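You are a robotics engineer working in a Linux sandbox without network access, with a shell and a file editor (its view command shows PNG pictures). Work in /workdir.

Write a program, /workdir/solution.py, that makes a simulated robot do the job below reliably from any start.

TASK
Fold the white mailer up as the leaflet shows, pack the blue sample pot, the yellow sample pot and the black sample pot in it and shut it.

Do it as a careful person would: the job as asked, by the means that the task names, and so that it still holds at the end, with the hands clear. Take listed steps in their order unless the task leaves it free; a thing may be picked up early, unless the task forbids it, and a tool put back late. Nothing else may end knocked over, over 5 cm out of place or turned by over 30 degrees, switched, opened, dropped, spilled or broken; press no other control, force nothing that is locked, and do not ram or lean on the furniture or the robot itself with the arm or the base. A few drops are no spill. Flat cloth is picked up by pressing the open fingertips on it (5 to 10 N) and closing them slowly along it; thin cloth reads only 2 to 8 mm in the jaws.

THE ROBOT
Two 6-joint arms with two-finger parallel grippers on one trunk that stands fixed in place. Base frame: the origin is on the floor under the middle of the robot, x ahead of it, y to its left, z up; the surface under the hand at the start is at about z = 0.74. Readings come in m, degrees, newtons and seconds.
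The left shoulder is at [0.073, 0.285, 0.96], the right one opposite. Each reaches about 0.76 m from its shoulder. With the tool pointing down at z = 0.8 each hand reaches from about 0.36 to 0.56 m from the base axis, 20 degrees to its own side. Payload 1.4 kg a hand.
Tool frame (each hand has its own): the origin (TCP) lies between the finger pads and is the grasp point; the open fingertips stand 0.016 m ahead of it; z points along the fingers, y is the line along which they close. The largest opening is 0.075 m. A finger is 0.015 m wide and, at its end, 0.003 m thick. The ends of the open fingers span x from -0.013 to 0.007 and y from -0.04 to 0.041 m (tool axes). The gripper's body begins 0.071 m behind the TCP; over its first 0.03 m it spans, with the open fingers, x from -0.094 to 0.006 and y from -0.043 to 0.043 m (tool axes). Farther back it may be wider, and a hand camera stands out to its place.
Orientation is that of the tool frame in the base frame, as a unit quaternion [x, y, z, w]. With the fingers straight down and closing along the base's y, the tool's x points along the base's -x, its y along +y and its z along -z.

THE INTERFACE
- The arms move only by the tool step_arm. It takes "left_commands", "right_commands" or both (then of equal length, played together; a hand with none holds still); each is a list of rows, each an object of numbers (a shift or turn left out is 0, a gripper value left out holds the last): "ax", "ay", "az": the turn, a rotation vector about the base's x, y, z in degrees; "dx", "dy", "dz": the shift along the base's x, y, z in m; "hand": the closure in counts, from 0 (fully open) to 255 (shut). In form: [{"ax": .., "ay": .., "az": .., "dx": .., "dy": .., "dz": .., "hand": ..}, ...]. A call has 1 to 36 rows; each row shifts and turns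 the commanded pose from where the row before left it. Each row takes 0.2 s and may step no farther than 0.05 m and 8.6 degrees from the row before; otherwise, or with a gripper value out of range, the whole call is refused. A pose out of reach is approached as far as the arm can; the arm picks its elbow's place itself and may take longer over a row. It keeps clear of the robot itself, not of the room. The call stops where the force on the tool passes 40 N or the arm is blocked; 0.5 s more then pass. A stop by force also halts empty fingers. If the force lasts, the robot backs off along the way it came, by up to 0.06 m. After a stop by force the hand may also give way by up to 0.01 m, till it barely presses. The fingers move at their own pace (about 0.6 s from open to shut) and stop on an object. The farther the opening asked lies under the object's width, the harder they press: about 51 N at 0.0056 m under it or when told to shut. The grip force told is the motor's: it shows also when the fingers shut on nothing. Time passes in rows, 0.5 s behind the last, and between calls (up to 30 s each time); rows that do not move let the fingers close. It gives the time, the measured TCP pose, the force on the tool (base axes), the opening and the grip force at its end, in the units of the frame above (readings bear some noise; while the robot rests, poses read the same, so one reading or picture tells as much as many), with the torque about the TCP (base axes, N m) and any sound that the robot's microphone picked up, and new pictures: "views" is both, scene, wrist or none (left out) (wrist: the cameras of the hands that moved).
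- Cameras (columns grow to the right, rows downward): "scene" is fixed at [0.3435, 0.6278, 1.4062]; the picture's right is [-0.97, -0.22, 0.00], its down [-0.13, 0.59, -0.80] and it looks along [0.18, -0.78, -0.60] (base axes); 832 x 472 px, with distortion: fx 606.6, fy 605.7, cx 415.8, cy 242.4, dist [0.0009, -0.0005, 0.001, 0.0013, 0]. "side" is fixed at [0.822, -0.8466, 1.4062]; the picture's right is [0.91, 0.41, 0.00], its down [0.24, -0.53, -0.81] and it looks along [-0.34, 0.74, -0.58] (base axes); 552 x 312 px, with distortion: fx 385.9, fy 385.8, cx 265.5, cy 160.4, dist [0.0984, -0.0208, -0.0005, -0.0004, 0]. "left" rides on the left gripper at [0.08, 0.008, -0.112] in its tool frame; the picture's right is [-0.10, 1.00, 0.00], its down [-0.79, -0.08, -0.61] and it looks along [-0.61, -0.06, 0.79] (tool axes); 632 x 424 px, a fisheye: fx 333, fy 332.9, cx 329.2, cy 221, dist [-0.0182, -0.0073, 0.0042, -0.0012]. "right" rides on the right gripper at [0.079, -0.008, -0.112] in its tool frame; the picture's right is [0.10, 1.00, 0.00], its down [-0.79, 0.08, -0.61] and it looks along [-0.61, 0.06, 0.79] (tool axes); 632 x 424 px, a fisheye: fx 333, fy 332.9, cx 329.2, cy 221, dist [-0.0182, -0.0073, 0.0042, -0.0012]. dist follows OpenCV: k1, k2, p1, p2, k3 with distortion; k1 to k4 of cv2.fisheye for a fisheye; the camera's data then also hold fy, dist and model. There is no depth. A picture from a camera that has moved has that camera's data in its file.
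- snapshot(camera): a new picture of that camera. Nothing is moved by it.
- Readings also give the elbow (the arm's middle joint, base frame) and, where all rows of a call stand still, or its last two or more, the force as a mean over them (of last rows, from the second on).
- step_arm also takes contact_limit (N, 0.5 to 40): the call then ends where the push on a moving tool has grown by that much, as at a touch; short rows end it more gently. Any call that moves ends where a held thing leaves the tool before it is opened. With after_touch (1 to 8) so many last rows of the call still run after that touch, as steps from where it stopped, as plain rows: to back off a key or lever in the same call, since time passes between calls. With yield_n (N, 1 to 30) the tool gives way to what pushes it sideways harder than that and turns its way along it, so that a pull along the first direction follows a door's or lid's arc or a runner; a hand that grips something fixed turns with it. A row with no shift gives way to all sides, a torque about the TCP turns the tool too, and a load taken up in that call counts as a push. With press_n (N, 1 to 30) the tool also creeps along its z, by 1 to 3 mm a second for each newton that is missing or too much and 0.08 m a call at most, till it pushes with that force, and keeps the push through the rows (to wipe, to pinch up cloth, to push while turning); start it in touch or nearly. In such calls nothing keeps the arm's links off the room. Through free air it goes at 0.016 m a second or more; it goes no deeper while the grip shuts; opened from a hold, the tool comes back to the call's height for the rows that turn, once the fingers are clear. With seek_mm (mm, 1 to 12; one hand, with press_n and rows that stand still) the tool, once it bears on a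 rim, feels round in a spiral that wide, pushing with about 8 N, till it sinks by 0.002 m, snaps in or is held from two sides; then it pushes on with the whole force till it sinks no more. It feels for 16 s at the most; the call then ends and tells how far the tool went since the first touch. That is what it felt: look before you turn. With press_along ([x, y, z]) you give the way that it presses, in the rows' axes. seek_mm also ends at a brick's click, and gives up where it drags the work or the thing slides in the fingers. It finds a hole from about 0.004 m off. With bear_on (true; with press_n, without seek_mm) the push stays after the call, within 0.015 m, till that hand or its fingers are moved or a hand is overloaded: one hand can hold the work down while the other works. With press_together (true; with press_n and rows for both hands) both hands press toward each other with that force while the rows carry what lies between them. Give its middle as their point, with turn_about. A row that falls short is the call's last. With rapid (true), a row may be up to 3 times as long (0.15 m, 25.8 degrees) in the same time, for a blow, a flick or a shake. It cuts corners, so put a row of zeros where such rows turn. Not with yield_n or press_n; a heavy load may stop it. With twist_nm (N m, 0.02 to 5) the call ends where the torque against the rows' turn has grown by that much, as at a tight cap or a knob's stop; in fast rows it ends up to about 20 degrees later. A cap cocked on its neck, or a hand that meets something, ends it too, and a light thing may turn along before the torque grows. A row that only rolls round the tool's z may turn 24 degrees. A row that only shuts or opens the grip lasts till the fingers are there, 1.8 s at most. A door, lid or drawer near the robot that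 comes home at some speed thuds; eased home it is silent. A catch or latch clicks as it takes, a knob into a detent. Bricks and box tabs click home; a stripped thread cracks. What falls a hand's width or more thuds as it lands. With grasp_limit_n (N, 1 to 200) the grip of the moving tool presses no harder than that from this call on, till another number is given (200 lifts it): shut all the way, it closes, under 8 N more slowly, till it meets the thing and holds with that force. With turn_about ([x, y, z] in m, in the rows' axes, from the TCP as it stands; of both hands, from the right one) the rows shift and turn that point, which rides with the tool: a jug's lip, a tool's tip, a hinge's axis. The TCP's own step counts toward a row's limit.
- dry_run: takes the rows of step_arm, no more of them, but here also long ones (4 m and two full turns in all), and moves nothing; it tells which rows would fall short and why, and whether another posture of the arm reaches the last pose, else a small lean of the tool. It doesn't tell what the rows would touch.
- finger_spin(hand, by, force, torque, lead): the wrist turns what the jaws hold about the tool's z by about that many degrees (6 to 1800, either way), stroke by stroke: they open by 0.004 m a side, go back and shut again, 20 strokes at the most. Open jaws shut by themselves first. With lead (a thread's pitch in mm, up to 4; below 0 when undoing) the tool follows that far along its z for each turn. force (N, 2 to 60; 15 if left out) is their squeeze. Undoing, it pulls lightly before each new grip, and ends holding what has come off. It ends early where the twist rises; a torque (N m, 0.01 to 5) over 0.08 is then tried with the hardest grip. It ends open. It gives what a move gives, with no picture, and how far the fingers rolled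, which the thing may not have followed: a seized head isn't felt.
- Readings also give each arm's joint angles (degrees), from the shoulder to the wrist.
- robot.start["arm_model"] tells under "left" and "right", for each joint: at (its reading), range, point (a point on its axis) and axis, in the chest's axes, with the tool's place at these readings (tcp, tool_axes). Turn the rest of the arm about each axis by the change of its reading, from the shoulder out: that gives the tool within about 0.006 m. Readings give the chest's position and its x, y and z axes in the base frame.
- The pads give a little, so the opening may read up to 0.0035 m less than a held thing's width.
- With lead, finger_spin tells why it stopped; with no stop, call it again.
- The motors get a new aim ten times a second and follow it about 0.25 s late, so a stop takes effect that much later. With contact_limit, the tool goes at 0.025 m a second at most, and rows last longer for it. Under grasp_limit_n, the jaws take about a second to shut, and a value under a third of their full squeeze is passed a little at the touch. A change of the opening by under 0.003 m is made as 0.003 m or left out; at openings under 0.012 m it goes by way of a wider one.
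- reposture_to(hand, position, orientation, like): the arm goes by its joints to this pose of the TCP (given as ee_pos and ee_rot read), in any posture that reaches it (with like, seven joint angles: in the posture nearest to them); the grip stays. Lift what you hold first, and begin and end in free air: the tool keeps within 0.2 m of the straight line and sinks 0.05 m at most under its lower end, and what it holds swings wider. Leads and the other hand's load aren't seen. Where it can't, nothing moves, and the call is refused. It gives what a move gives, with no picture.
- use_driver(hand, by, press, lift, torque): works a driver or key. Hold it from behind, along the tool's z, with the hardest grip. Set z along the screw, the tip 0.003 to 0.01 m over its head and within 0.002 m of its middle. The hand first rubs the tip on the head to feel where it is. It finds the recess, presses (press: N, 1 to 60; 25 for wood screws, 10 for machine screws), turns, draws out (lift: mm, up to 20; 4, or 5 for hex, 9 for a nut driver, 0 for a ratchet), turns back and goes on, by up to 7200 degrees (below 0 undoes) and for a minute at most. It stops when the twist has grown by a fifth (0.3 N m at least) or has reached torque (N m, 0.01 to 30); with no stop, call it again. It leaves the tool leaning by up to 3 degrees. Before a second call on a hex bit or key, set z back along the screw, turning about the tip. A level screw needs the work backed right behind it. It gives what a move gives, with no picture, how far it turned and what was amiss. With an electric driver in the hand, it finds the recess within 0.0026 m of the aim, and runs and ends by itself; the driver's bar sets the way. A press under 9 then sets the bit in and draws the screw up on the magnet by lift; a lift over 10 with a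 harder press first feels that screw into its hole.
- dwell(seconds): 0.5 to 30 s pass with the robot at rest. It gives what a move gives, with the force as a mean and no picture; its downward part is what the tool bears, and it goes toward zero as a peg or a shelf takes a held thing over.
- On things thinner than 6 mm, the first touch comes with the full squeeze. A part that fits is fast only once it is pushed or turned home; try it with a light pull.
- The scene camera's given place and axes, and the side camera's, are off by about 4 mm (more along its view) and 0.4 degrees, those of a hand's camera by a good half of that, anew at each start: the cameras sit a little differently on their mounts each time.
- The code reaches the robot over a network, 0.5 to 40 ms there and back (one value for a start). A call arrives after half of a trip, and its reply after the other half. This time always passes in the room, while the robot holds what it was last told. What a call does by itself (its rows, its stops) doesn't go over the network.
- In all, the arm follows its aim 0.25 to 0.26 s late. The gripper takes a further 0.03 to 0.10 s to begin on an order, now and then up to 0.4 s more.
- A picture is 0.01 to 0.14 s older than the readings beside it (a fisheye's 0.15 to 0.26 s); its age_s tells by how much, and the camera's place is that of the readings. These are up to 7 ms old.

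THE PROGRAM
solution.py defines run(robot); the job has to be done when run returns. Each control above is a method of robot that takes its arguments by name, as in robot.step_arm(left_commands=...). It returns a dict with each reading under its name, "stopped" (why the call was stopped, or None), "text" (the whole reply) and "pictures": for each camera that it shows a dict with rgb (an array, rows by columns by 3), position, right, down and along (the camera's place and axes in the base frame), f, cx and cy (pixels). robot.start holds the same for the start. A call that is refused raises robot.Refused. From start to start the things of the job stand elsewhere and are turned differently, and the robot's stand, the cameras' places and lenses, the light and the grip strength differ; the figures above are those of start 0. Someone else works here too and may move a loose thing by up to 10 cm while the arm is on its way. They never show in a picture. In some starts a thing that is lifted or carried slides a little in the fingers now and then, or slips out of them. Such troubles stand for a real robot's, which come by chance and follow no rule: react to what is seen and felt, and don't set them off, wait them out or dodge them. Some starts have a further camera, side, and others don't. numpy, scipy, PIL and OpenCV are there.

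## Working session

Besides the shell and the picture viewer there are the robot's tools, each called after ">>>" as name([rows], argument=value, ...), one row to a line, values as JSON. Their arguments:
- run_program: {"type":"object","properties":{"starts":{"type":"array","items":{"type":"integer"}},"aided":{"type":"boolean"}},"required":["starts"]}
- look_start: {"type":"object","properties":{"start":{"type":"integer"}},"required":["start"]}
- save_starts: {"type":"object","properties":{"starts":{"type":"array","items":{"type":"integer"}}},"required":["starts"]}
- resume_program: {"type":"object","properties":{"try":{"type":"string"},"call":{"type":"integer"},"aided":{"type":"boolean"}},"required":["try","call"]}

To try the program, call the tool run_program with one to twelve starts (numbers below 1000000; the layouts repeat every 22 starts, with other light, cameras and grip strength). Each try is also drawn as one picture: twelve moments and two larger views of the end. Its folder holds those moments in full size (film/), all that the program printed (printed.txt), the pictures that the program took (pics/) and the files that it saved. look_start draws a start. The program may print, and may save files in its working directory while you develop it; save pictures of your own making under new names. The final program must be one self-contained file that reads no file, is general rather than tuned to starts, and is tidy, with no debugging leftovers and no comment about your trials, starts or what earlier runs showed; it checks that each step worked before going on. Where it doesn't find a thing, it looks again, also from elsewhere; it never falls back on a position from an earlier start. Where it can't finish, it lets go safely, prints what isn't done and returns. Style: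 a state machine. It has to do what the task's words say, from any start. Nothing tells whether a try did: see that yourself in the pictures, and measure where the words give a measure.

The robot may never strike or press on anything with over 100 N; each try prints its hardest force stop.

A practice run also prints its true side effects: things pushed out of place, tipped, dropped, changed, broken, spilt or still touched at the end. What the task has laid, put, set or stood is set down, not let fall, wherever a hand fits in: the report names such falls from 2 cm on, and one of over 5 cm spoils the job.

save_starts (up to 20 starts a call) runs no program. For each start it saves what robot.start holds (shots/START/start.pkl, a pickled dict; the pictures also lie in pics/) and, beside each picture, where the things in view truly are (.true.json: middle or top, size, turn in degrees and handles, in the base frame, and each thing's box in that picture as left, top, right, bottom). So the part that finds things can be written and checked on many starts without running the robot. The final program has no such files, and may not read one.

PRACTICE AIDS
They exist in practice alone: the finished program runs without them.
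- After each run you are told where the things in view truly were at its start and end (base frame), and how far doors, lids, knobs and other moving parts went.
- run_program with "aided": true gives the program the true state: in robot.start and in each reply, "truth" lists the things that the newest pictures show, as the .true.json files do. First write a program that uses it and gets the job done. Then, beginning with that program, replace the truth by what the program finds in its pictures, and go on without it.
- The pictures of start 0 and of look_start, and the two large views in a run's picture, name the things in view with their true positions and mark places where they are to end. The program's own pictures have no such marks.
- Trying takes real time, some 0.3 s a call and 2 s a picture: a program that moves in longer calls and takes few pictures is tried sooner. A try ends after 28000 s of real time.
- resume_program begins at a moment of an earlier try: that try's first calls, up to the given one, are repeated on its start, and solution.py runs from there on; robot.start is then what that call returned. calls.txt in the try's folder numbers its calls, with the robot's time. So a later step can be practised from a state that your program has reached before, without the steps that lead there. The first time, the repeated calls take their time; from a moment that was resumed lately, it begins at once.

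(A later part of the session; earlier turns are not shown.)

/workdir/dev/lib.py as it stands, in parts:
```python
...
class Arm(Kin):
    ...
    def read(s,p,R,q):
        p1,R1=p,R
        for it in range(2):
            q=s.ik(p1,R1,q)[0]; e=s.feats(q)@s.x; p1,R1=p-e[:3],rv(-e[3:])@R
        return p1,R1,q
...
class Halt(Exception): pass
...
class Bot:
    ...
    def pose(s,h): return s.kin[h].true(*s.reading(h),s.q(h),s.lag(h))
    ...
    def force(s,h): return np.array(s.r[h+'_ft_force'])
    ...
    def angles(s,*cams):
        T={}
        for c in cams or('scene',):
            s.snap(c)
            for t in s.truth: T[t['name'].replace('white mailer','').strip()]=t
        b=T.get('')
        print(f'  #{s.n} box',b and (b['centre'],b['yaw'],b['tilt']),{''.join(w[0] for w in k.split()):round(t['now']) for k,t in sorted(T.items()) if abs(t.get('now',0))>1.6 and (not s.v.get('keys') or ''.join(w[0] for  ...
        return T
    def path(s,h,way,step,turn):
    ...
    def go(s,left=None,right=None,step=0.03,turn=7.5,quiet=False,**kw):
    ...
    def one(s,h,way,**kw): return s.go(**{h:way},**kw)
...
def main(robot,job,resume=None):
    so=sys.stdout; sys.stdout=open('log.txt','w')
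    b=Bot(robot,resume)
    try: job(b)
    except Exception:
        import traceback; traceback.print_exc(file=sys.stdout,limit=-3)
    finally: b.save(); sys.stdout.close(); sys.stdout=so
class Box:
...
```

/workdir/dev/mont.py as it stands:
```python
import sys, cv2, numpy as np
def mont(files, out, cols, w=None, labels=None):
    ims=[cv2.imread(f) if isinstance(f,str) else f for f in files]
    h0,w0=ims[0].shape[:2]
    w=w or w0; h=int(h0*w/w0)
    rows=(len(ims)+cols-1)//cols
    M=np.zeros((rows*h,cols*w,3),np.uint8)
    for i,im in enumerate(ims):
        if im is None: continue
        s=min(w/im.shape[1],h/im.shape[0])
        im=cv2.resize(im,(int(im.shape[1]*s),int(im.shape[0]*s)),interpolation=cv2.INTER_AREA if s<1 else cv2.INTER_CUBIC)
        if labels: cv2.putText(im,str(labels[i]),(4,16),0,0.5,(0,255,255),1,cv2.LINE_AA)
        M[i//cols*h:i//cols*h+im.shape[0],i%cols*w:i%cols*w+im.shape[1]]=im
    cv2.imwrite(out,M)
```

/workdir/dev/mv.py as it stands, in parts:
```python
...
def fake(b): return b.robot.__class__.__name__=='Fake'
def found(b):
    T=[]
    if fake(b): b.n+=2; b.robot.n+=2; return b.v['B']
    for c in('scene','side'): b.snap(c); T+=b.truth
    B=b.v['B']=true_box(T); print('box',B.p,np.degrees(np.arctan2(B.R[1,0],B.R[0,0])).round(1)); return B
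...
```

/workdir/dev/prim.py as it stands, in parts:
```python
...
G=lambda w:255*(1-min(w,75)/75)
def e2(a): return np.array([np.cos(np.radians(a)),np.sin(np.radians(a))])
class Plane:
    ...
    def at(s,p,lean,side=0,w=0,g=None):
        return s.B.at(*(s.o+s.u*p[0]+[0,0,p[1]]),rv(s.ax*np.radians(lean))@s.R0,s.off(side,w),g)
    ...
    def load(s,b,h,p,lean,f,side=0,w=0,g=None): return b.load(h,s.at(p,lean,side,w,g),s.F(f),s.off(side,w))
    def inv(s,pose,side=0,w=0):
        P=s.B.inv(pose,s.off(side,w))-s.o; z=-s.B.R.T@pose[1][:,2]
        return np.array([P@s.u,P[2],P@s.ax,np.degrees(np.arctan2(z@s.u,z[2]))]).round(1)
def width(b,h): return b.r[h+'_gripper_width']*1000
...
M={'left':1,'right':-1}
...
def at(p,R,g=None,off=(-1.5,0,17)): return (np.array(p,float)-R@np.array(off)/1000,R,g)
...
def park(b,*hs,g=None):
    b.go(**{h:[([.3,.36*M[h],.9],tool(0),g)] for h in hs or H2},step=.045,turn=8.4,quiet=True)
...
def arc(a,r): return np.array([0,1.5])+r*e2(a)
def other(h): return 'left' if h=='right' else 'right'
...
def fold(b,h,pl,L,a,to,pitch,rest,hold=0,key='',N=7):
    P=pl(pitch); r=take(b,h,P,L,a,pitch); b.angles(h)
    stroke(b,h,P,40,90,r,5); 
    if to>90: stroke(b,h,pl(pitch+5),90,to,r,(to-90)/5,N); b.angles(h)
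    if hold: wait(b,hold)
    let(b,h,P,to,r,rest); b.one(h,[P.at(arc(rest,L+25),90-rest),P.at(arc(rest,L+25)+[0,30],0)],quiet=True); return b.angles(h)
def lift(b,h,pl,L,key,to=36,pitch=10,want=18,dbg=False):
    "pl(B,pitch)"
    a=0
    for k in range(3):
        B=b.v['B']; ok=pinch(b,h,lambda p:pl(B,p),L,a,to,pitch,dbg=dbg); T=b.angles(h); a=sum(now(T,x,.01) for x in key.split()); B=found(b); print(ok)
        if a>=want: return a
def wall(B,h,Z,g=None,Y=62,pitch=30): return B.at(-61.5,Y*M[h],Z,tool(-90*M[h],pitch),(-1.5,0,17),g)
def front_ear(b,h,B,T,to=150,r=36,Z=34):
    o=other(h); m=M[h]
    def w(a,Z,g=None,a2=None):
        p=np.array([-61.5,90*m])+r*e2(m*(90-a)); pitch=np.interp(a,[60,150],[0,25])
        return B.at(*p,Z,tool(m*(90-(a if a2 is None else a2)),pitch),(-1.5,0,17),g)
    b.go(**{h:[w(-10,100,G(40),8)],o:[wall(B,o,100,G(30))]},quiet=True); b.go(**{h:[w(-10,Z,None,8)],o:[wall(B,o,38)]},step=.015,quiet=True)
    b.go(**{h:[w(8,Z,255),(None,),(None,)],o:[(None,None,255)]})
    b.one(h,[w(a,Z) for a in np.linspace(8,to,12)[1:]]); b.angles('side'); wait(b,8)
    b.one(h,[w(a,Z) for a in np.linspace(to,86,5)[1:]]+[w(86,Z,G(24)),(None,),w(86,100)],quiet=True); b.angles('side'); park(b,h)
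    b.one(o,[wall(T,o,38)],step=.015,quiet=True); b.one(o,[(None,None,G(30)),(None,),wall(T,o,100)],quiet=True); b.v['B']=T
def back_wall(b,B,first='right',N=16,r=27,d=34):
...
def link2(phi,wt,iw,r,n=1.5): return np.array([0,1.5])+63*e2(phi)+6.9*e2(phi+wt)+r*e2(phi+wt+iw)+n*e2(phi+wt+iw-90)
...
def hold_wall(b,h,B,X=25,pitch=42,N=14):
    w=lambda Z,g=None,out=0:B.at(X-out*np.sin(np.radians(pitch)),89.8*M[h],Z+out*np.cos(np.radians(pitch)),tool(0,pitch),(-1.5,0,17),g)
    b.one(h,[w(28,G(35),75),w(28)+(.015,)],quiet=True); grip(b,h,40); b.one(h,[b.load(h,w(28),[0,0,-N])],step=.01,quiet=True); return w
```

```bash
cd /workdir; python3 dev/v.py -k side -c 5 -w 320 -s "-10:"
```

```text
usage: v.py [-h] [-r R] [-c C] [-w W] [-s S] [-k K] [-z Z] [-q]
v.py: error: argument -s: expected one argument
```

```bash
cd /workdir; python3 dev/v.py -k side -c 5 -w 320 -s="-10:" | cut -c1-220
```

```text
/workdir/runs/061_start4
down B [-3.8 -0.1 -1.2  1.5] A [70.5 -2.1 -0.6  1.5] 74.4 shut B [ 6.6  0.1 -1.1  1.7] A [67.9 -1.7 -0.8  1.7] 61.4
    B [  5.2   1.2  -1.4 -14.2] A [ 64.1  16.1  -1.1 -14.2] 60.7  #200 box ([0.393, -0.077, 0.742], -87.0, 0) {'fw': 88, 'lfe': -13, 'rfe': -13, 'riw': 15, 'rwt': 2}
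    B [  5.9   2.8  -1.3 -35.1] A [ 53.   36.1  -0.9 -35.1] 57.7  #202 box ([0.393, -0.077, 0.742], -87.0, 0) {'fw': 88, 'lfe': -13, 'rfe': -13, 'riw': 38}
  #204 box ([0.393, -0.077, 0.742], -87.0, 0) {'fw': 88, 'lfe': -13, 'rfe': -13, 'riw': 14}
box [ 0.393 -0.077  0.74 ] 3.1
False
down B [-2.7 -0.1 -0.9 -0.6] A [72.   0.6 -0.9 -0.6] 74.7 shut B [-2.2  0.1 -0.9  0.1] A [64.  -0.  -0.9  0.1] 66.2
    B [  1.3   1.3  -0.8 -14.7] A [ 60.7  17.   -0.2 -14.7] 61.4  #211 box ([0.393, -0.077, 0.742], -87.0, 0) {'fw': 88, 'lfe': -13, 'rfe': -13, 'riw': 29, 'rwt': 3}
    B [  0.3   2.1  -0.6 -35.9] A [ 47.8  36.8   1.  -35.9] 58.8  #213 box ([0.393, -0.077, 0.742], -87.0, 0) {'fw': 88, 'lfe': -13, 'rfe': -13, 'riw': 54, 'rwt': 3}
  #215 box ([0.393, -0.077, 0.742], -87.0, 0) {'fw': 88, 'lfe': -13, 'rfe': -13, 'riw': 23}
box [ 0.393 -0.077  0.74 ] 3.1
False

  #224 box ([0.393, -0.078, 0.741], -87.0, 0) {'fw': 88, 'rbe': 16, 'rfe': -13, 'riw': 23, 'tf': 50}
box [ 0.393 -0.078  0.74 ] 2.9
True

  #233 box ([0.392, -0.078, 0.741], -87.0, 0) {'fw': 88, 'rbe': 23, 'rfe': -13, 'riw': 23, 'tf': 50}
box [ 0.392 -0.078  0.74 ] 3.0
True
under [37.5 10.1  0.9 50. ] 22.975848654829992
#238 r (89 -114 27) e=(0 2 3) F=(-3 -1 2) w=2.2
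  #239 box ([0.391, -0.077, 0.742], -87.0, 0) {'fw': 88, 'rbe': 38, 'rfe': -13, 'riw': 23, 'tf': 50}
#240 r (90 -85 40) e=(17 7 22) F=(-4 -2 6) w=2.2
#241 r (87 -60 18) e=(8 -2 31) F=(-3 -4 7) w=2.2
  #242 box ([0.385, -0.092, 0.742], -83.0, 0) {'fw': 87, 'rbe': 153, 'rfe': -13, 'riw': 23}
  #246 box ([0.394, -0.084, 0.742], -87.0, 0) {'fw': 87, 'rbe': 86, 'rfe': -13, 'riw': 23, 'tf': 50}
box [ 0.394 -0.084  0.74 ] 2.8
#251 l (-60 60 42) e=(1 -1 2) F=(0 -0 1) w=2.6 r (-56 -129 37) e=(-0 -2 2) F=(-2 1 1) w=2.2
#252 r (-41 -54 38) e=(2 3 2) F=(-2 4 1) w=2.2
  #253 box ([0.395, -0.089, 0.742], -88.0, 0) {'fw': 88, 'lfe': -13, 'rbe': 86, 'rfe': 150, 'riw': 23}
  #256 box ([0.394, -0.087, 0.743], -86.0, 1) {'fw': 91, 'lfe': -13, 'rbe': 86, 'rfe': 88, 'riw': 23}
box [0.385 0.085 0.74 ] -0.1
down B [-4.5  0.7 -0.3  1.6] A [69.8 -1.4 -0.9  1.6] 74.4 shut B [-1.4  0.7 -0.5  1.6] A [68.1 -1.3 -1.   1.6] 69.6
    B [ -0.9   1.7  -0.7 -14.4] A [ 65.7  18.8  -0.8 -14.4] 68.8  #266 box ([0.385, 0.087, 0.742], -90.0, 0) {'fw': 89, 'lfe': -13, 'liw': 9, 'lwt': 9, 'rbe': 86, 'rfe': 88}
    B [  3.2   2.9  -0.7 -35.9] A [ 52.9  38.9  -0.8 -35.9] 61.4  #268 box ([0.385, 0.086, 0.742], -90.0, 0) {'fw': 89, 'lfe': -13, 'liw': 37, 'lwt': 5, 'rbe': 86, 'rfe': 88}
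  #270 box ([0.385, 0.086, 0.742], -90.0, 0) {'fw': 89, 'lfe': -13, 'liw': 13, 'rbe': 86, 'rfe': 88}
box [0.385 0.086 0.74 ] -0.3
True
down B [-6.   0.4  0.5 -0.4] A [69.1  0.9  0.7 -0.4] 75.1 shut B [-5.4  0.7  0.5  0.3] A [64.5  0.4  0.5  0.3] 69.9
    B [ -2.9   1.6   0.2 -14.6] A [ 62.   18.5  -0.1 -14.6] 67.0  #277 box ([0.385, 0.086, 0.742], -90.0, 0) {'fw': 89, 'lfe': -13, 'liw': 26, 'lwt': 5, 'rbe': 86, 'rfe': 88}
    B [  1.2   3.5  -0.5 -35.8] A [ 48.8  38.   -1.2 -35.8] 58.8  #279 box ([0.385, 0.085, 0.742], -90.0, 0) {'fw': 89, 'lfe': -13, 'liw': 52, 'lwt': 4, 'rbe': 86, 'rfe': 88}
  #281 box ([0.385, 0.083, 0.742], -90.0, 0) {'fw': 88, 'lfe': -13, 'liw': 22, 'rbe': 86, 'rfe': 88}
box [0.385 0.083 0.74 ] 0.2
False

  #290 box ([0.384, 0.082, 0.742], -90.0, 0) {'fw': 88, 'lbe': 17, 'lfe': -13, 'liw': 22, 'rbe': 86, 'tf': 50}
box [0.384 0.082 0.74 ] 0.0
True

  #299 box ([0.384, 0.082, 0.742], -90.0, 0) {'fw': 88, 'lbe': 24, 'lfe': -13, 'liw': 22, 'rbe': 86, 'tf': 49}
box [0.384 0.082 0.74 ] 0.3
True
under [32.9  9.8 -1.  50.3] 24.8051243541509
#304 l (90 113 26) e=(1 -2 3) F=(1 0 0) w=2.2
  #305 box ([0.382, 0.08, 0.742], -90.0, 0) {'fw': 88, 'lbe': 38, 'lfe': -13, 'liw': 22, 'rbe': 86, 'tf': 49}
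#306 l (90 82 38) e=(17 -10 20) F=(-7 4 6) w=2.2
#307 l (87 63 18) e=(8 3 32) F=(-3 6 7) w=2.2
  #308 box ([0.375, 0.095, 0.742], -94.0, 0) {'fw': 88, 'lbe': 153, 'lfe': -13, 'liw': 22, 'rbe': 86, 'rfe': 88}
  #312 box ([0.387, 0.085, 0.742], -89.0, 0) {'fw': 88, 'lbe': 84, 'lfe': -13, 'liw': 22, 'rbe': 86, 'tf': 49}
box [0.387 0.085 0.74 ] 1.0
#317 l (-56 126 37) e=(0 -1 2) F=(-2 1 1) w=1.9 r (-62 -62 44) e=(-0 -1 4) F=(1 1 2) w=2.6
#318 l (-40 57 37) e=(3 -1 2) F=(2 -4 1) w=2.2
  #319 box ([0.389, 0.089, 0.742], -88.0, 0) {'fw': 88, 'lbe': 84, 'lfe': 149, 'liw': 22, 'rbe': 86, 'rfe': 88, 'riw': 23}
  #322 box ([0.388, 0.086, 0.743], -90.0, 1) {'fw': 91, 'lbe': 84, 'lfe': 88, 'liw': 22, 'rbe': 86, 'rfe': 88, 'riw': 23}
box [0.385 0.009 0.74 ] 1.0
box [0.385 0.009 0.74 ] 1.0
  #332 box ([0.385, 0.009, 0.742], -89.0, 0) {'fw': 88, 'lbe': 84, 'lfe': 88, 'liw': 22, 'rbe': 86, 'rfe': 82, 'riw': 23}
```

```bash
cd /workdir; python3 - <<'E'
s=open('dev/prim.py').read()
s=s.replace("""quiet=True); b.angles('side'); park(b,h)
    b.one(o,[wall(T,o,38)]""","""quiet=True); b.angles('side'); side_flap(b,h,B); park(b,h)
    b.one(o,[wall(T,o,38)]""")
s+='''
def side_flap(b,h,B,X=-15,to=62):
    o=other(h); m=M[h]; P=Plane(B,(X,93.2*m),(0,m),0,10)
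    b.go(**{h:[P.at((150,110),30,-1,0,255),P.at((152,30),50,-1,0),P.at((146,9),50,-1,0)],o:[wall(B,o,38+36)+(.008,)]}); b.angles('side')
    b.one(h,[P.at((116,8),50,-1,0)],step=.01)
    b.go(**{h:[P.at(arc(a,112),50,-1,0) for a in(8,12,16,20)],o:[wall(B,o,z) for z in(62,50,38)]+[b.load(o,wall(B,o,38),[0,0,-8])]}); b.angles('side')
    b.one(h,[P.at(arc(a,110),50,-1,0) for a in np.linspace(20,to,6)[1:]]); b.angles('side')
    b.one(h,[P.at(arc(a,r),50,-1,0) for a,r in((48,112),(35,116),(25,125),(22,155))]+[P.at((160,110),20,-1,0)],quiet=True); b.one(o,[wall(B,o,38)],quiet=True); b.angles('side')
'''
open('dev/prim.py','w').write(s)
E
cat > solution.py <<'E'
import sys; sys.path.insert(0,'/workdir/dev')
from prim import *
def run(robot): main(robot,job,resume=('052_start4',195))
def job(b):
    for h,y in(('right',.09),('left',0)):
        m=M[h]
        pl=lambda B,p:Plane(B,(88,90*m),(0,m),0,p)
        a=lift(b,h,pl,56,h[0]+'be') or 20; B=b.v['B']
        fold(b,h,lambda p:pl(B,p),56,a,143,23,80,6); B=found(b)
        front_ear(b,h,B,Box(.38,y,-90)); B=found(b)
    park(b); B=found(b); b.angles('side','scene')
    back_wall(b,B); found(b)
E
python3 dev/fake.py 4
```

```text
calls 332 ok
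```

```bash
cd /workdir; cat >> dev/prim.py <<'E'
def roll(b,h,B,X=-28,pitch=18,look='side'):
    m=M[h]; P=Plane(B,(X,93.2*m),(0,m),0,pitch)
    def show(): w=width(b,h); print(P.inv(b.pose(h),-1,w),P.inv(b.pose(h),1,w)[:2],b.force(h),round(w,1),end=''); b.angles(look)
    def W(phi,wt,iw,r,lean,w,N=0): return P.load(b,h,link2(phi,wt,iw,r),lean,(0,-N),-1,w,G(w))
    b.one(h,[P.at((160,90),30,-1,0,255),P.at((140,35),50,-1,0),P.at((105,25),50,-1,0)],quiet=True)
    b.one(h,[W(*a) for a in((25,0,0,32,50,0),(50,4,3,28,50,0),(75,6,4,22,50,0),(90,8,6,16,50,0))],step=.012,quiet=True); show()
    for a in((90,35,10,15,50,0,0),(90,65,10,16,45,0,1),(90,92,12,18,35,0,2),(90,92,20,20,10,32,2)): b.one(h,[W(*a)],step=.005,turn=3,quiet=True); show()
    b.one(h,[P.at((3,48),0,1,32,G(32)),P.at((2,30),0,1,30,G(30)),P.at((2,11),0,1,30)],step=.006,turn=4,quiet=True); show(); n=b.v.get('clicks',0)
    b.one(h,[P.at((1.5,z),0,1,w,G(w)) for z,w in((13,24),(15,18),(17,12),(18,9))]+[(None,)],step=.006,grasp_limit_n=200); show()
    b.one(h,[P.at((-3.4,18),0,g=G(26)),(None,)],quiet=True); b.one(h,[P.at((-3.4,100),0)],quiet=True); show(); return b.v['clicks']-n
def let_go(b,h):
    p,R=b.pose(h); b.one(h,[(p,R,G(30)),(None,),(p-.075*R[:,2],R)],quiet=True); park(b,h)
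E
cat >> solution.py <<'E'
    B=b.v['B']; b.v['keys']='bw fw row rwt riw low lwt liw'.split()
    print(roll(b,'right',B)); park(b,'right'); let_go(b,'left'); B=found(b)
    w=hold_wall(b,'right',B); B=found(b)
    print(roll(b,'left',B,look='scene')); park(b,'left'); let_go(b,'right'); b.angles('side','scene')
E
python3 dev/fake.py 4
```

```text
calls 383 ok
```

>>> resume_program(try="052_start4", call=195, aided=true)

```text
start 4: the program ran to its end; ended at 574 s after 173 calls; force stops 0; side effects: none; picture: runs/062_start4/film.png
truly, at the start (base frame, m): white mailer middle [0.427, -0.021, 0.741], turned -105.0 degrees; blue sample pot middle [0.575, 0.373, 0.752], turned 164.0 degrees; white mailer inside top [0.431, -0.022, 0.743], turned -105.0 degrees; yellow sample pot middle [0.455, -0.353, 0.752], turned 140.0 degrees; black sample pot middle [0.515, -0.263, 0.752], turned 137.0 degrees; white mailer right inner wall middle [0.377, -0.209, 0.741], turned to 0.0 degrees (shut 90.0, open 0.0); white mailer right wall top middle [0.386, -0.176, 0.741], turned to 0.0 degrees (shut 90.0, open 0.0); white mailer left front ear middle [0.369, 0.116, 0.741], turned to -0.0 degrees (shut 90.0, open 0.0); white mailer right outer wall middle [0.395, -0.142, 0.741], turned to 0.0 degrees (shut 90.0, open 0.0); white mailer right front ear middle [0.308, -0.111, 0.741], turned to -0.0 degrees (shut 90.0, open 0.0); white mailer front wall middle [0.338, 0.003, 0.741], turned to 0.0 degrees (shut 90.0, open 0.0); white mailer right back ear middle [0.486, -0.158, 0.741], turned to 0.0 degrees (shut 90.0, open 0.0); white mailer left outer wall middle [0.459, 0.1, 0.741], turned to 0.0 degrees (shut 90.0, open 0.0); white mailer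 left wall top middle [0.468, 0.133, 0.741], turned to 0.0 degrees (shut 90.0, open 0.0); white mailer left inner wall middle [0.477, 0.166, 0.741], turned to 0.0 degrees (shut 90.0, open 0.0); white mailer back wall middle [0.517, -0.045, 0.741], turned to -0.0 degrees (shut 90.0, open 0.0)
truly, at the end (base frame, m): white mailer middle [0.486, -0.047, 0.784], turned -78.0 degrees; blue sample pot middle [0.575, 0.373, 0.752], turned 164.0 degrees; white mailer inside top [0.49, -0.046, 0.782], turned -78.0 degrees; yellow sample pot middle [0.455, -0.353, 0.752], turned 140.0 degrees; black sample pot middle [0.363, -0.425, 0.752], turned 110.0 degrees; white mailer front wall middle [0.463, -0.052, 0.85], turned to 88.4 degrees (shut 90.0, open 0.0); white mailer left front ear middle [0.463, 0.042, 0.83], turned to 85.6 degrees (shut 90.0, open 0.0); white mailer right front ear middle [0.502, -0.137, 0.83], turned to 86.7 degrees (shut 90.0, open 0.0); white mailer left outer wall middle [0.466, 0.075, 0.79], turned to 15.6 degrees (shut 90.0, open 0.0); white mailer right outer wall middle [0.526, -0.158, 0.799], turned to 42.3 degrees (shut 90.0, open 0.0); white mailer left wall top middle [0.465, 0.109, 0.797], turned to -1.1 degrees (shut 90.0, open 0.0); white mailer right wall top middle [0.547, -0.178, 0.817], turned to 33.8 degrees (shut 90.0, open 0.0); white mailer back wall middle [0.561, -0.031, 0.742], turned to 43.7 degrees (shut 90.0, open 0.0); white mailer left back ear middle [0.54, 0.057, 0.769], turned to 89.5 degrees (shut 90.0, open 0.0); white mailer right back ear middle [0.578, -0.119, 0.769], turned to 89.9 degrees (shut 90.0, open 0.0); white mailer left inner wall middle [0.463, 0.143, 0.803], turned to -0.9 degrees (shut 90.0, open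 0.0)
truly, parts that move: white mailer right inner wall turns from 90 (shut) to 0 (open) degrees: 0 at the start, -1.6 to 7.6 on the way, 1.3 at the end; white mailer right wall top turns from 90 (shut) to 0 (open) degrees: 0 at the start, 0 to 66.1 on the way, 33.8 at the end; white mailer left front ear turns from 90 (shut) to 0 (open) degrees: -0 at the start, -13.1 to 149.1 on the way, 85.6 at the end; white mailer right outer wall turns from 90 (shut) to 0 (open) degrees: 0 at the start, 0 to 91 on the way, 42.3 at the end; white mailer right front ear turns from 90 (shut) to 0 (open) degrees: -0 at the start, -13.1 to 147.2 on the way, 86.7 at the end; white mailer front wall turns from 90 (shut) to 0 (open) degrees: 0 at the start, 0 to 90.7 on the way, 88.4 at the end; white mailer right back ear turns from 90 (shut) to 0 (open) degrees: 0 at the start, 0 to 153.5 on the way, 89.9 at the end; white mailer left outer wall turns from 90 (shut) to 0 (open) degrees: 0 at the start, 0 to 52 on the way, 15.6 at the end
```

```bash
cd /workdir; python3 dev/v.py -k side -c 5 -w 320 -s="-20:" | cut -c1-220 | tail -n +16
```

```text
  #224 box ([0.396, -0.078, 0.742], -87.0, 0) {'fw': 87, 'rbe': 83, 'rfe': -13, 'tf': 50}
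box [ 0.396 -0.078  0.74 ] 3.0
#229 l (-60 59 43) e=(1 -2 3) F=(1 0 1) w=2.6 r (-56 -126 35) e=(-0 1 -0) F=(-2 1 0) w=1.9
#230 r (-40 -60 36) e=(3 -2 1) F=(3 3 -1) w=2.2
  #231 box ([0.398, -0.084, 0.742], -88.0, 0) {'fw': 87, 'lfe': -13, 'rbe': 83, 'rfe': 147}
  #234 box ([0.398, -0.081, 0.743], -86.0, 1) {'fw': 91, 'lfe': -13, 'rbe': 83, 'rfe': 87}
#235 l (-64 61 70) e=(-2 -0 -5) F=(2 0 -2) w=2.6 r (-11 -242 13) e=(2 -1 3) F=(0 -2 2) w=0.0
  #236 box ([0.393, -0.076, 0.763], -87.0, 5) {'fw': 86, 'lfe': -13, 'rfe': 87}
#237 r (-14 -211 8) e=(-0 -0 -0) F=(4 -5 -4) w=0.0
#238 l (-60 62 42) e=(18 -23 30) F=(-2 2 12) w=2.6 r (-12 -203 36) e=(2 -4 -4) F=(2 -2 -1) w=0.0
  #239 box ([0.395, -0.077, 0.742], -87.0, 0) {'fw': 91, 'lfe': -13, 'rbe': 83, 'rfe': 87, 'riw': 7, 'row': 13, 'rwt': 8}
#240 r (-12 -151 95) e=(2 -5 -4) F=(4 -5 -1) w=0.0
  #241 box ([0.396, -0.077, 0.742], -87.0, 0) {'fw': 91, 'lfe': -13, 'rbe': 83, 'rfe': 87, 'riw': 8, 'row': 51, 'rwt': 9}
  #244 box ([0.396, -0.078, 0.742], -87.0, 0) {'fw': 90, 'lfe': -13, 'rfe': 87, 'row': 21}
box [0.383 0.08  0.74 ] -0.1

  #256 box ([0.383, 0.079, 0.741], -90.0, 0) {'fw': 89, 'lbe': 12, 'lfe': -13, 'rbe': 83, 'tf': 50}
box [0.383 0.079 0.74 ] -0.1
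True

  #265 box ([0.383, 0.078, 0.741], -90.0, 0) {'fw': 88, 'lbe': 22, 'lfe': -13, 'rbe': 83, 'tf': 50}
box [0.383 0.078 0.74 ] -0.1
True
under [37.4 10.2 -3.  50.6] 20.558873653739933
#270 l (92 115 28) e=(2 -3 2) F=(2 1 0) w=2.2
  #271 box ([0.38, 0.076, 0.742], -91.0, 0) {'fw': 88, 'lbe': 38, 'lfe': -13, 'rbe': 83, 'tf': 50}
#272 l (92 81 42) e=(18 -11 20) F=(-7 3 7) w=2.2
#273 l (88 58 20) e=(10 1 31) F=(4 -2 3) w=2.2
  #274 box ([0.375, 0.09, 0.742], -94.0, 0) {'fw': 88, 'lbe': 153, 'lfe': -13, 'rbe': 83, 'rfe': 87}
  #278 box ([0.387, 0.079, 0.742], -90.0, 0) {'fw': 88, 'lbe': 84, 'lfe': -13, 'rbe': 83, 'tf': 49}
box [0.387 0.079 0.74 ] 0.1
#283 l (-55 126 36) e=(2 -1 1) F=(-2 0 2) w=1.9 r (-60 -59 41) e=(1 2 2) F=(1 -0 1) w=2.6
#284 l (-39 55 38) e=(5 -3 2) F=(4 -4 3) w=2.2
  #285 box ([0.39, 0.082, 0.742], -89.0, 0) {'fw': 88, 'lbe': 84, 'lfe': 149, 'rbe': 83, 'rfe': 87, 'row': 19}
  #288 box ([0.389, 0.079, 0.743], -91.0, 1) {'fw': 90, 'lbe': 84, 'lfe': 88, 'rbe': 83, 'rfe': 87, 'row': 19}
#289 l (-13 239 14) e=(1 -1 4) F=(-0 1 2) w=0.0 r (-64 -62 70) e=(-2 -1 -5) F=(-0 0 -1) w=2.6
  #290 box ([0.384, 0.075, 0.764], -90.0, 6) {'fw': 86, 'lfe': 88, 'rbe': 83, 'rfe': 87, 'row': 19}
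#291 l (-15 209 7) e=(-1 -1 -1) F=(1 1 -1) w=0.0
#292 l (-9 201 36) e=(4 1 -5) F=(2 2 -2) w=0.0 r (-62 -61 41) e=(17 22 29) F=(1 -1 12) w=2.6
  #293 box ([0.388, 0.076, 0.742], -90.0, 0) {'fw': 90, 'lbe': 84, 'lfe': 88, 'liw': 7, 'low': 14, 'lwt': 8, 'rbe': 83, 'rfe': 87, 'row': 19}
#294 l (-10 149 95) e=(3 2 -4) F=(5 5 -2) w=0.0
  #295 box ([0.388, 0.076, 0.742], -90.0, 0) {'fw': 90, 'lbe': 84, 'lfe': 88, 'liw': 7, 'low': 52, 'lwt': 8, 'rbe': 83, 'rfe': 87, 'row': 19}
  #298 box ([0.388, 0.077, 0.742], -90.0, 0) {'fw': 90, 'lfe': 88, 'low': 22, 'rbe': 83, 'rfe': 87, 'row': 19}
box [0.383 0.005 0.74 ] 0.7
box [0.383 0.005 0.74 ] 0.7
  #308 box ([0.383, 0.005, 0.742], -89.0, 0) {'fw': 89, 'lbe': 84, 'lfe': 88, 'low': 21, 'rbe': 83, 'rfe': 87, 'row': 19}
#311 r (57 -89 51) e=(7 5 14) F=(-0 1 7) w=2.2
  #312 box ([0.385, 0.004, 0.741], -89.0, 0) {'bw': 43, 'fw': 89, 'lbe': 84, 'lfe': 88, 'rbe': 91, 'rfe': 87, 'row': 19}
#317 l (41 85 29) e=(76 -41 63) F=(-7 2 26) w=2.2
  #318 box ([0.392, 0.006, 0.741], -95.0, 0) {'bw': 91, 'fw': 89, 'lbe': 97, 'lfe': 88, 'low': 20, 'rbe': 90, 'rfe': 87}
box [0.392 0.006 0.74 ] -5.0
[-0.2 85.6 -1.5 49.3] [-0.2 85.6] [-3.3 -2.6  1.4] 0.0  #323 box ([0.392, 0.006, 0.741], -95.0, 0) {'bw': 91, 'low': 20, 'riw': 4, 'row': 89, 'rwt': 5}
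[-0.9 75.1  4.2 46.9] [-0.9 75.1] [-1.3 -6.7  1.3] 0.0  #325 box ([0.392, 0.006, 0.741], -95.0, 0) {'bw': 91, 'low': 20, 'riw': 4, 'row': 90, 'rwt': 8}
[-9.1 72.2  4.8 43.3] [-9.1 72.2] [ -2.5 -10.4   7.7] 0.0  #327 box ([0.394, 0.012, 0.741], -96.0, 0) {'bw': 91, 'low': 20, 'riw': 2, 'row': 91, 'rwt': 11}
[-11.3  70.4   5.4  34. ] [-11.3  70.4] [ -4.7 -15.9  16.5] 0.0  #329 box ([0.394, 0.012, 0.741], -96.0, 0) {'bw': 91, 'low': 20, 'riw': 2, 'row': 91, 'rwt': 24}
[-12.8  70.7   6.3   7.7] [18.3 66.3] [-3.8 -7.9 12.6] 31.4  #331 box ([0.395, 0.015, 0.741], -96.0, 0) {'bw': 92, 'low': 20, 'row': 91, 'rwt': 26}
[-13.7  64.1   5.6  -3. ] [17.3 65.9] [-7.  -9.2 33.7] 31.1  #333 box ([0.395, 0.015, 0.741], -96.0, 0) {'bw': 92, 'low': 20, 'row': 91, 'rwt': 36}
#334 r (-21 -82 66) e=(6 6 46) F=(-6 -7 27) w=8.1
[-15.1  64.4   6.1   1.6] [-7.1 64.2] [-6.7 -6.  27.3] 8.1  #335 box ([0.395, 0.015, 0.741], -96.0, 0) {'bw': 91, 'low': 20, 'row': 90, 'rwt': 65}
[-9.9 96.3 -1.1 -1.7] [16.6 97.1] [-0.7 -1.4 -2.8] 26.6  #338 box ([0.395, 0.015, 0.741], -96.0, 0) {'bw': 91, 'low': 20, 'row': 77, 'rwt': 37}
0
box [0.369 0.019 0.74 ] -0.3
box [0.439 0.122 0.74 ] -7.1
[-4.4 85.2 -1.  50.4] [-4.4 85.2] [ 2.7  2.7 -0.3] 0.0  #351 box ([0.463, 0.024, 0.784], -81.0, 44) {'fw': 88, 'low': 25, 'row': 42, 'rwt': 34}
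[-15.   81.1  -0.6  50.7] [-15.   81.1] [2.4 2.6 0. ] 0.0  #353 box ([0.466, 0.013, 0.784], -80.0, 44) {'fw': 88, 'low': 23, 'row': 42, 'rwt': 34}
[-21.3  67.4   1.   45. ] [-21.3  67.4] [ 1.5  1.3 -0.4] 0.0  #355 box ([0.469, 0.006, 0.784], -79.0, 44) {'bw': 44, 'fw': 88, 'low': 22, 'row': 42, 'rwt': 34}
[-24.2  53.5   3.7  34.4] [-24.2  53.5] [ 0.4  0.  -0.8] 0.0  #357 box ([0.471, -0.002, 0.784], -78.0, 44) {'bw': 44, 'fw': 88, 'low': 22, 'row': 42, 'rwt': 34}
[-24.7  50.8   5.2   9.7] [ 6.6 45.4] [ 0.8  0.7 -3.3] 31.8  #359 box ([0.477, -0.024, 0.784], -75.0, 44) {'bw': 44, 'fw': 88, 'low': 21, 'row': 42, 'rwt': 34}
[-29.9  13.9  -1.6   0.5] [-1.  13.6] [-0.7  0.6  0.4] 28.9  #361 box ([0.486, -0.047, 0.783], -78.0, 43) {'bw': 44, 'fw': 88, 'low': 12, 'row': 42, 'rwt': 34}
#362 l (-26 87 18) e=(1 -2 -2) F=(-1 -0 -0) w=10.0
[-11.   16.2  -0.5  -0.1] [-1.  16.2] [-1.  -0.3 -0.5] 10.0  #363 box ([0.486, -0.047, 0.784], -78.0, 44) {'bw': 44, 'fw': 88, 'low': 16, 'row': 42, 'rwt': 34}
[-18.9  98.   -0.8   0. ] [ 7. 98.] [-1.6 -0.2 -2.9] 25.9  #366 box ([0.486, -0.047, 0.784], -78.0, 44) {'bw': 44, 'fw': 88, 'low': 16, 'row': 42, 'rwt': 34}
0
#368 r (-74 -213 53) e=(12 1 -12) F=(1 1 -3) w=30.0 right hand out of reach, approached as far as the arm can: row 6 (row 6: the arm would meet the robo
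["right hand out of reach, approached as far as the arm can: row 6 (row 6: the arm would meet the robot's body; short by 0.016 m and 0.0 degrees)"]
Traceback (most recent call last):
  File "/workdir/dev/prim.py", line 173, in let_go
    p,R=b.pose(h); b.one(h,[(p,R,G(30)),(None,),(p-.075*R[:,2],R)],quiet=True); park(b,h)
                   ~~~~~^^^^^^^^^^^^^^^^^^^^^^^^^^^^^^^^^^^^^^^^^^^^^^^^^^^^^^
  File "/workdir/dev/lib.py", line 158, in one
    def one(s,h,way,**kw): return s.go(**{h:way},**kw)
                                  ~~~~^^^^^^^^^^^^^^^^
  File "/workdir/dev/lib.py", line 149, in go
    if 'out of reach' in s.r['text']: print(extra); raise Halt('reach')
                                                    ^^^^^^^^^^^^^^^^^^^
lib.Halt: reach
```

```bash
cd /workdir; cat >> dev/prim.py <<'E'
def roll(b,h,B,X=-28,pitch=18,look='side',r=28):
    m=M[h]; P=Plane(B,(X,93.2*m),(0,m),0,pitch)
    def show(): w=width(b,h); print(P.inv(b.pose(h),-1,w),P.inv(b.pose(h),1,w)[:2],b.force(h),round(w,1),end=''); b.angles(look)
    def W(phi,wt,iw,r,lean,w,N): return P.load(b,h,link2(phi,wt,iw,r),lean,N*e2(phi+wt+iw+90),-1,w,G(w))
    b.one(h,[P.at((160,90),30,-1,0,255),P.at((145,30),50,-1,0),P.at((108,22),50,-1,0)],quiet=True)
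    b.one(h,[W(*a) for a in((20,0,0,r+6,50,0,0),(45,4,3,r+4,50,0,1),(70,6,4,r+2,50,0,1),(90,8,6,r,50,0,2))],step=.012,quiet=True); show()
    for a in((90,35,10,r,50,0,4),(90,65,10,r,45,0,4),(90,90,12,r,30,0,4),(90,90,30,r,10,40,4)): b.one(h,[W(*a)],step=.006,turn=3,quiet=True); show()
    b.one(h,[P.at((3,40),0,1,36,G(36)),P.at((2,26),0,1,32,G(32)),P.at((2,11),0,1,30,G(30))],step=.006,turn=4,quiet=True); show(); n=b.v.get('clicks',0)
    b.one(h,[P.at((1.5,z),0,1,w,G(w)) for z,w in((13,24),(15,18),(17,12),(18,9))]+[(None,)],step=.006,grasp_limit_n=200); show()
    b.one(h,[P.at((-3.4,18),0,g=G(26)),(None,)],quiet=True); b.one(h,[P.at((-3.4,100),0)],quiet=True); show()
    if b.v['clicks']==n: raise Halt('no click')
E
cat > solution.py <<'E'
import sys; sys.path.insert(0,'/workdir/dev')
from prim import *
def run(robot): main(robot,job,resume=('062_start4',308))
def job(b):
    back_wall(b,b.v['B'],N=9); found(b)
    B=b.v['B']; b.v['keys']='bw fw row rwt riw low lwt liw'.split()
    roll(b,'right',B); park(b,'right'); let_go(b,'left'); B=found(b)
    w=hold_wall(b,'right',B,N=9); B=found(b)
    roll(b,'left',B,look='scene'); park(b,'left'); let_go(b,'right'); b.angles('side','scene')
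E
python3 dev/fake.py 4
```

```text
calls 338 Traceback (most recent call last):
  File "/workdir/dev/lib.py", line 167, in main
    try: job(b)
         ~~~^^^
  File "/workdir/solution.py", line 7, in job
    roll(b,'right',B); park(b,'right'); let_go(b,'left'); B=found(b)
    ~~~~^^^^^^^^^^^^^
  File "/workdir/dev/prim.py", line 184, in roll
    if b.v['clicks']==n: raise Halt('no click')
                         ^^^^^^^^^^^^^^^^^^^^^^
lib.Halt: no click
```

>>> resume_program(try="062_start4", call=308, aided=true)

```text
start 4: the program ran to its end; ended at 535 s after 30 calls; force stops 0; side effects: sample box left back ear is still touched; sample box right inner is still touched; picture: runs/063_start4/film.png
truly, at the start (base frame, m): white mailer middle [0.427, -0.021, 0.741], turned -105.0 degrees; blue sample pot middle [0.575, 0.373, 0.752], turned 164.0 degrees; white mailer inside top [0.431, -0.022, 0.743], turned -105.0 degrees; yellow sample pot middle [0.455, -0.353, 0.752], turned 140.0 degrees; black sample pot middle [0.515, -0.263, 0.752], turned 137.0 degrees; white mailer right inner wall middle [0.377, -0.209, 0.741], turned to 0.0 degrees (shut 90.0, open 0.0); white mailer right wall top middle [0.386, -0.176, 0.741], turned to 0.0 degrees (shut 90.0, open 0.0); white mailer left front ear middle [0.369, 0.116, 0.741], turned to -0.0 degrees (shut 90.0, open 0.0); white mailer right outer wall middle [0.395, -0.142, 0.741], turned to 0.0 degrees (shut 90.0, open 0.0); white mailer right front ear middle [0.308, -0.111, 0.741], turned to -0.0 degrees (shut 90.0, open 0.0); white mailer front wall middle [0.338, 0.003, 0.741], turned to 0.0 degrees (shut 90.0, open 0.0); white mailer right back ear middle [0.486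, -0.158, 0.741], turned to 0.0 degrees (shut 90.0, open 0.0); white mailer left outer wall middle [0.459, 0.1, 0.741], turned to 0.0 degrees (shut 90.0, open 0.0); white mailer left wall top middle [0.468, 0.133, 0.741], turned to 0.0 degrees (shut 90.0, open 0.0); white mailer left inner wall middle [0.477, 0.166, 0.741], turned to 0.0 degrees (shut 90.0, open 0.0); white mailer back wall middle [0.517, -0.045, 0.741], turned to -0.0 degrees (shut 90.0, open 0.0)
truly, at the end (base frame, m): white mailer middle [0.384, 0.034, 0.741], turned -99.0 degrees; blue sample pot middle [0.575, 0.373, 0.752], turned 164.0 degrees; white mailer inside top [0.388, 0.034, 0.743], turned -99.0 degrees; yellow sample pot middle [0.455, -0.353, 0.752], turned 140.0 degrees; black sample pot middle [0.363, -0.425, 0.752], turned 110.0 degrees; white mailer left back ear middle [0.431, 0.111, 0.771], turned to 104.2 degrees (shut 90.0, open 0.0); white mailer right inner wall middle [0.369, -0.068, 0.842], turned to 2.9 degrees (shut 90.0, open 0.0); white mailer left front ear middle [0.363, 0.13, 0.772], turned to 87.0 degrees (shut 90.0, open 0.0); white mailer right wall top middle [0.369, -0.067, 0.808], turned to 3.2 degrees (shut 90.0, open 0.0); white mailer left outer wall middle [0.403, 0.156, 0.752], turned to 19.9 degrees (shut 90.0, open 0.0); white mailer left wall top middle [0.408, 0.188, 0.764], turned to 0.9 degrees (shut 90.0, open 0.0); white mailer right lid wing middle [0.43, -0.079, 0.865], turned to -2.9 degrees (shut 90.0, open 0.0); white mailer right outer wall middle [0.369, -0.062, 0.773], turned to 82.4 degrees (shut 90.0, open 0.0); white mailer right front ear middle [0.336, -0.05, 0.773], turned to 88.9 degrees (shut 90.0, open 0.0); white mailer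 back wall middle [0.445, 0.025, 0.773], turned to 90.5 degrees (shut 90.0, open 0.0); white mailer left lid wing middle [0.46, 0.129, 0.865], turned to 1.0 degrees (shut 90.0, open 0.0)
truly, parts that move: white mailer right inner wall turns from 90 (shut) to 0 (open) degrees: 0 at the start, 0 to 7.9 on the way, 2.9 at the end; white mailer right wall top turns from 90 (shut) to 0 (open) degrees: 0 at the start, 0 to 9 on the way, 3.2 at the end; white mailer left front ear turns from 90 (shut) to 0 (open) degrees: -0 at the start, -13.1 to 147.7 on the way, 87 at the end; white mailer right outer wall turns from 90 (shut) to 0 (open) degrees: 0 at the start, 0 to 90.5 on the way, 82.4 at the end; white mailer right front ear turns from 90 (shut) to 0 (open) degrees: -0 at the start, -13.1 to 147.2 on the way, 88.9 at the end; white mailer front wall turns from 90 (shut) to 0 (open) degrees: 0 at the start, 0 to 90.7 on the way, 88.8 at the end; white mailer right back ear turns from 90 (shut) to 0 (open) degrees: 0 at the start, 0 to 153.5 on the way, 90.2 at the end; white mailer left outer wall turns from 90 (shut) to 0 (open) degrees: 0 at the start, 0 to 51.9 on the way, 19.9 at the end
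```

```bash
cd /workdir; python3 dev/v.py -k side -c 5 -w 320 -s="-20:" | cut -c1-200
```

```text
/workdir/runs/063_start4
#311 r (56 -91 51) e=(7 3 14) F=(-2 -1 8) w=2.2
  #312 box ([0.384, 0.003, 0.741], -89.0, 0) {'bw': 43, 'fw': 89, 'lbe': 84, 'lfe': 87, 'rbe': 91, 'rfe': 87, 'row': 19}
#317 l (34 85 34) e=(41 -24 40) F=(-1 -0 14) w=2.2
  #318 box ([0.387, 0.004, 0.742], -91.0, 0) {'bw': 89, 'fw': 89, 'lbe': 92, 'lfe': 87, 'low': 20, 'rbe': 90, 'tf': 49}
box [0.387 0.004 0.74 ] -0.9
[-8.6 99.1 -3.1 50.2] [-8.6 99.1] [ 2.  -1.4 -2.5] 0.0  #323 box ([0.384, 0.006, 0.742], -93.0, 0) {'bw': 90, 'low': 20, 'riw': 4, 'row': 90, 'rwt': 5}
[-17.4  88.5   3.7  48.9] [-17.4  88.5] [-1.6 -6.3  0.5] 0.0  #325 box ([0.374, 0.015, 0.742], -100.0, 0) {'bw': 90, 'low': 20, 'riw': 5, 'row': 90, 'rwt': 8}
[-19.4  76.4  18.3  42.8] [-19.4  76.4] [-3.4 -9.3  7.1] 0.0  #327 box ([0.377, 0.023, 0.742], -100.0, 0) {'bw': 90, 'low': 20, 'riw': 3, 'row': 90, 'rwt': 5}
[-19.   71.   25.   28.3] [-19.  71.] [ -1.7 -10.9  13.9] 0.0  #329 box ([0.378, 0.023, 0.741], -100.0, 0) {'bw': 90, 'low': 20, 'row': 90, 'rwt': 6}
[ -8.5  35.5 -11.4   4.9] [31.3 31.8] [-4.9 -4.1  0.1] 40.0  #331 box ([0.379, 0.033, 0.741], -101.0, 0) {'bw': 90, 'low': 20, 'riw': 3, 'row': 88, 'rwt': 4}
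[-11.1  27.5   8.2  -3.8] [18.4 29. ] [-3.3 -6.3  8.1] 29.6  #333 box ([0.381, 0.033, 0.742], -100.0, 0) {'bw': 90, 'low': 20, 'riw': 8, 'row': 90, 'rwt': 9}
#334 r (-16 -102 28) e=(9 -11 8) F=(-1 -3 5) w=8.9
[ 4.6 26.9 11.  -3.4] [13.4 27.2] [-0.8 -3.4  4.7] 8.9  #335 box ([0.384, 0.034, 0.741], -99.0, 0) {'bw': 90, 'low': 20, 'riw': 7, 'row': 84, 'rwt': 7}
[-9.7 94.2  0.2 -1.6] [16.2 94.8] [-2.  -2.8 -1. ] 25.9  #338 box ([0.384, 0.034, 0.741], -99.0, 0) {'bw': 90, 'low': 20, 'riw': 3, 'row': 82, 'rwt': 3}
Traceback (most recent call last):
  File "/workdir/dev/lib.py", line 167, in main
    try: job(b)
         ~~~^^^
  File "solution.py", line 7, in job
    roll(b,'right',B); park(b,'right'); let_go(b,'left'); B=found(b)
    ~~~~^^^^^^^^^^^^^
  File "/workdir/dev/prim.py", line 184, in roll
    if b.v['clicks']==n: raise Halt('no click')
                         ^^^^^^^^^^^^^^^^^^^^^^
lib.Halt: no click
```

```bash
cd /workdir; cat >> dev/prim.py <<'E'
def side_flap(b,h,B,X=-35,r=32):
    o=other(h); m=M[h]; P=Plane(B,(X,93.2*m),(0,m),0,10)
    def W(phi,wt,iw,r,lean,N): return P.load(b,h,link2(phi,wt,iw,r,4),lean,N*e2(phi+wt+iw+90))
    def show(): print(P.inv(b.pose(h)),b.force(h),b.force(o),end=''); b.angles('side')
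    b.go(**{h:[P.at((150,110),30,-1,0,255),P.at((152,30),50,-1,0),P.at((146,9),50,-1,0)],o:[wall(B,o,38+36)+(.008,)]},quiet=True)
    b.one(h,[P.at((116,8),50,-1,0)],step=.01,quiet=True)
    b.go(**{h:[W(a,0,0,x,50,0) for a,x in((8,42),(14,38),(20,34),(26,r))],o:[wall(B,o,z) for z in(62,50,38)]+[b.load(o,wall(B,o,38),[0,0,-11])]},quiet=True); show()
    b.one(h,[W(*a) for a in((40,5,4,r,50,1),(55,6,5,r,42,1),(72,6,5,r,32,1),(90,7,6,r,22,2))],step=.012,quiet=True); show()
    for a in((90,20,12,r,20,4),(90,40,10,r,20,4),(90,62,9,r,20,3)): b.one(h,[W(*a)],step=.006,quiet=True); show()
    b.one(h,[W(*a) for a in((85,40,0,r,20,0),(65,30,0,r,30,0),(45,25,0,r,35,0),(25,25,0,r+10,35,0))]+[P.at((185,120),30)],quiet=True); b.one(o,[wall(B,o,38)],quiet=True); show()
def roll(b,h,B,X=-12,pitch=25,look='side',r=42):
    m=M[h]; P=Plane(B,(X,93.2*m),(0,m),0,pitch)
    def show(): w=width(b,h); print(P.inv(b.pose(h),-1,w),P.inv(b.pose(h),1,w)[:2],b.force(h),round(w,1),end=''); b.angles(look)
    def W(phi,wt,iw,r,lean,w,N): return P.load(b,h,link2(phi,wt,iw,r,4 if not w else 1.5),lean,N*e2(phi+wt+iw+90),-1,w,G(w))
    b.one(h,[P.at((185,130),35,-1,0,255),W(28,25,0,r,40,0,0)],quiet=True)
    b.one(h,[W(*a) for a in((45,28,0,r,40,0,0),(65,32,2,r,35,0,0),(88,40,4,r,30,0,1))],step=.012,quiet=True); show()
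    for a in((90,65,8,r,25,0,2),(90,90,10,r-4,18,0,2.5),(90,90,30,r-8,10,44,4)): b.one(h,[W(*a)],step=.006,turn=3,quiet=True); show()
    P=Plane(B,(-28,93.2*m),(0,m),0,18)
    b.one(h,[P.at((3,36),0,1,38,G(38)),P.at((2,24),0,1,34,G(34)),P.at((2,11),0,1,30,G(30))],step=.006,turn=4,quiet=True); show(); n=b.v.get('clicks',0)
    b.one(h,[P.at((1.5,z),0,1,w,G(w)) for z,w in((13,24),(15,18),(17,12),(18,9))]+[(None,)],step=.006,grasp_limit_n=200); show()
    b.one(h,[P.at((-3.4,18),0,g=G(26)),(None,)],quiet=True); b.one(h,[P.at((-3.4,100),0)],quiet=True); show()
    if b.v['clicks']==n and not fake(b): raise Halt('no click')
E
grep -n "" runs/062_start4/calls.txt | sed -n '36,42p'
cat > solution.py <<'E'
import sys; sys.path.insert(0,'/workdir/dev')
from prim import *
def run(robot): main(robot,job,resume=('062_start4',234))
def job(b):
    B=b.v['B']; b.v['keys']='bw fw row rwt riw low lwt liw'.split(); T=Box(.38,.09,-90); o='left'
    side_flap(b,'right',B); park(b,'right')
    b.one(o,[wall(T,o,38)],step=.015,quiet=True); b.one(o,[(None,None,G(30)),(None,),wall(T,o,100)],quiet=True); b.v['B']=T; found(b)
    for h,y in(('left',0),):
        m=M[h]
        pl=lambda B,p:Plane(B,(88,90*m),(0,m),0,p)
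        a=lift(b,h,pl,56,h[0]+'be') or 20; B=b.v['B']
        fold(b,h,lambda p:pl(B,p),56,a,143,23,80,6); B=found(b)
        front_ear(b,h,B,Box(.38,y,-90)); B=found(b)
    park(b); B=found(b); b.angles('side','scene')
    back_wall(b,b.v['B'],N=10); B=found(b)
    roll(b,'right',B); park(b,'right'); let_go(b,'left'); B=found(b)
    w=hold_wall(b,'right',B,N=9); B=found(b)
    roll(b,'left',B,look='scene'); park(b,'left'); let_go(b,'right'); b.angles('side','scene')
E
python3 dev/fake.py 4
```

```text
36:36 48.9 s dwell
37:37 49.0 s snapshot
38:38 51.6 s step_arm
39:39 54.8 s step_arm
40:40 55.8 s dwell
41:41 55.8 s snapshot
42:42 58.1 s step_arm
calls 383 ok
```

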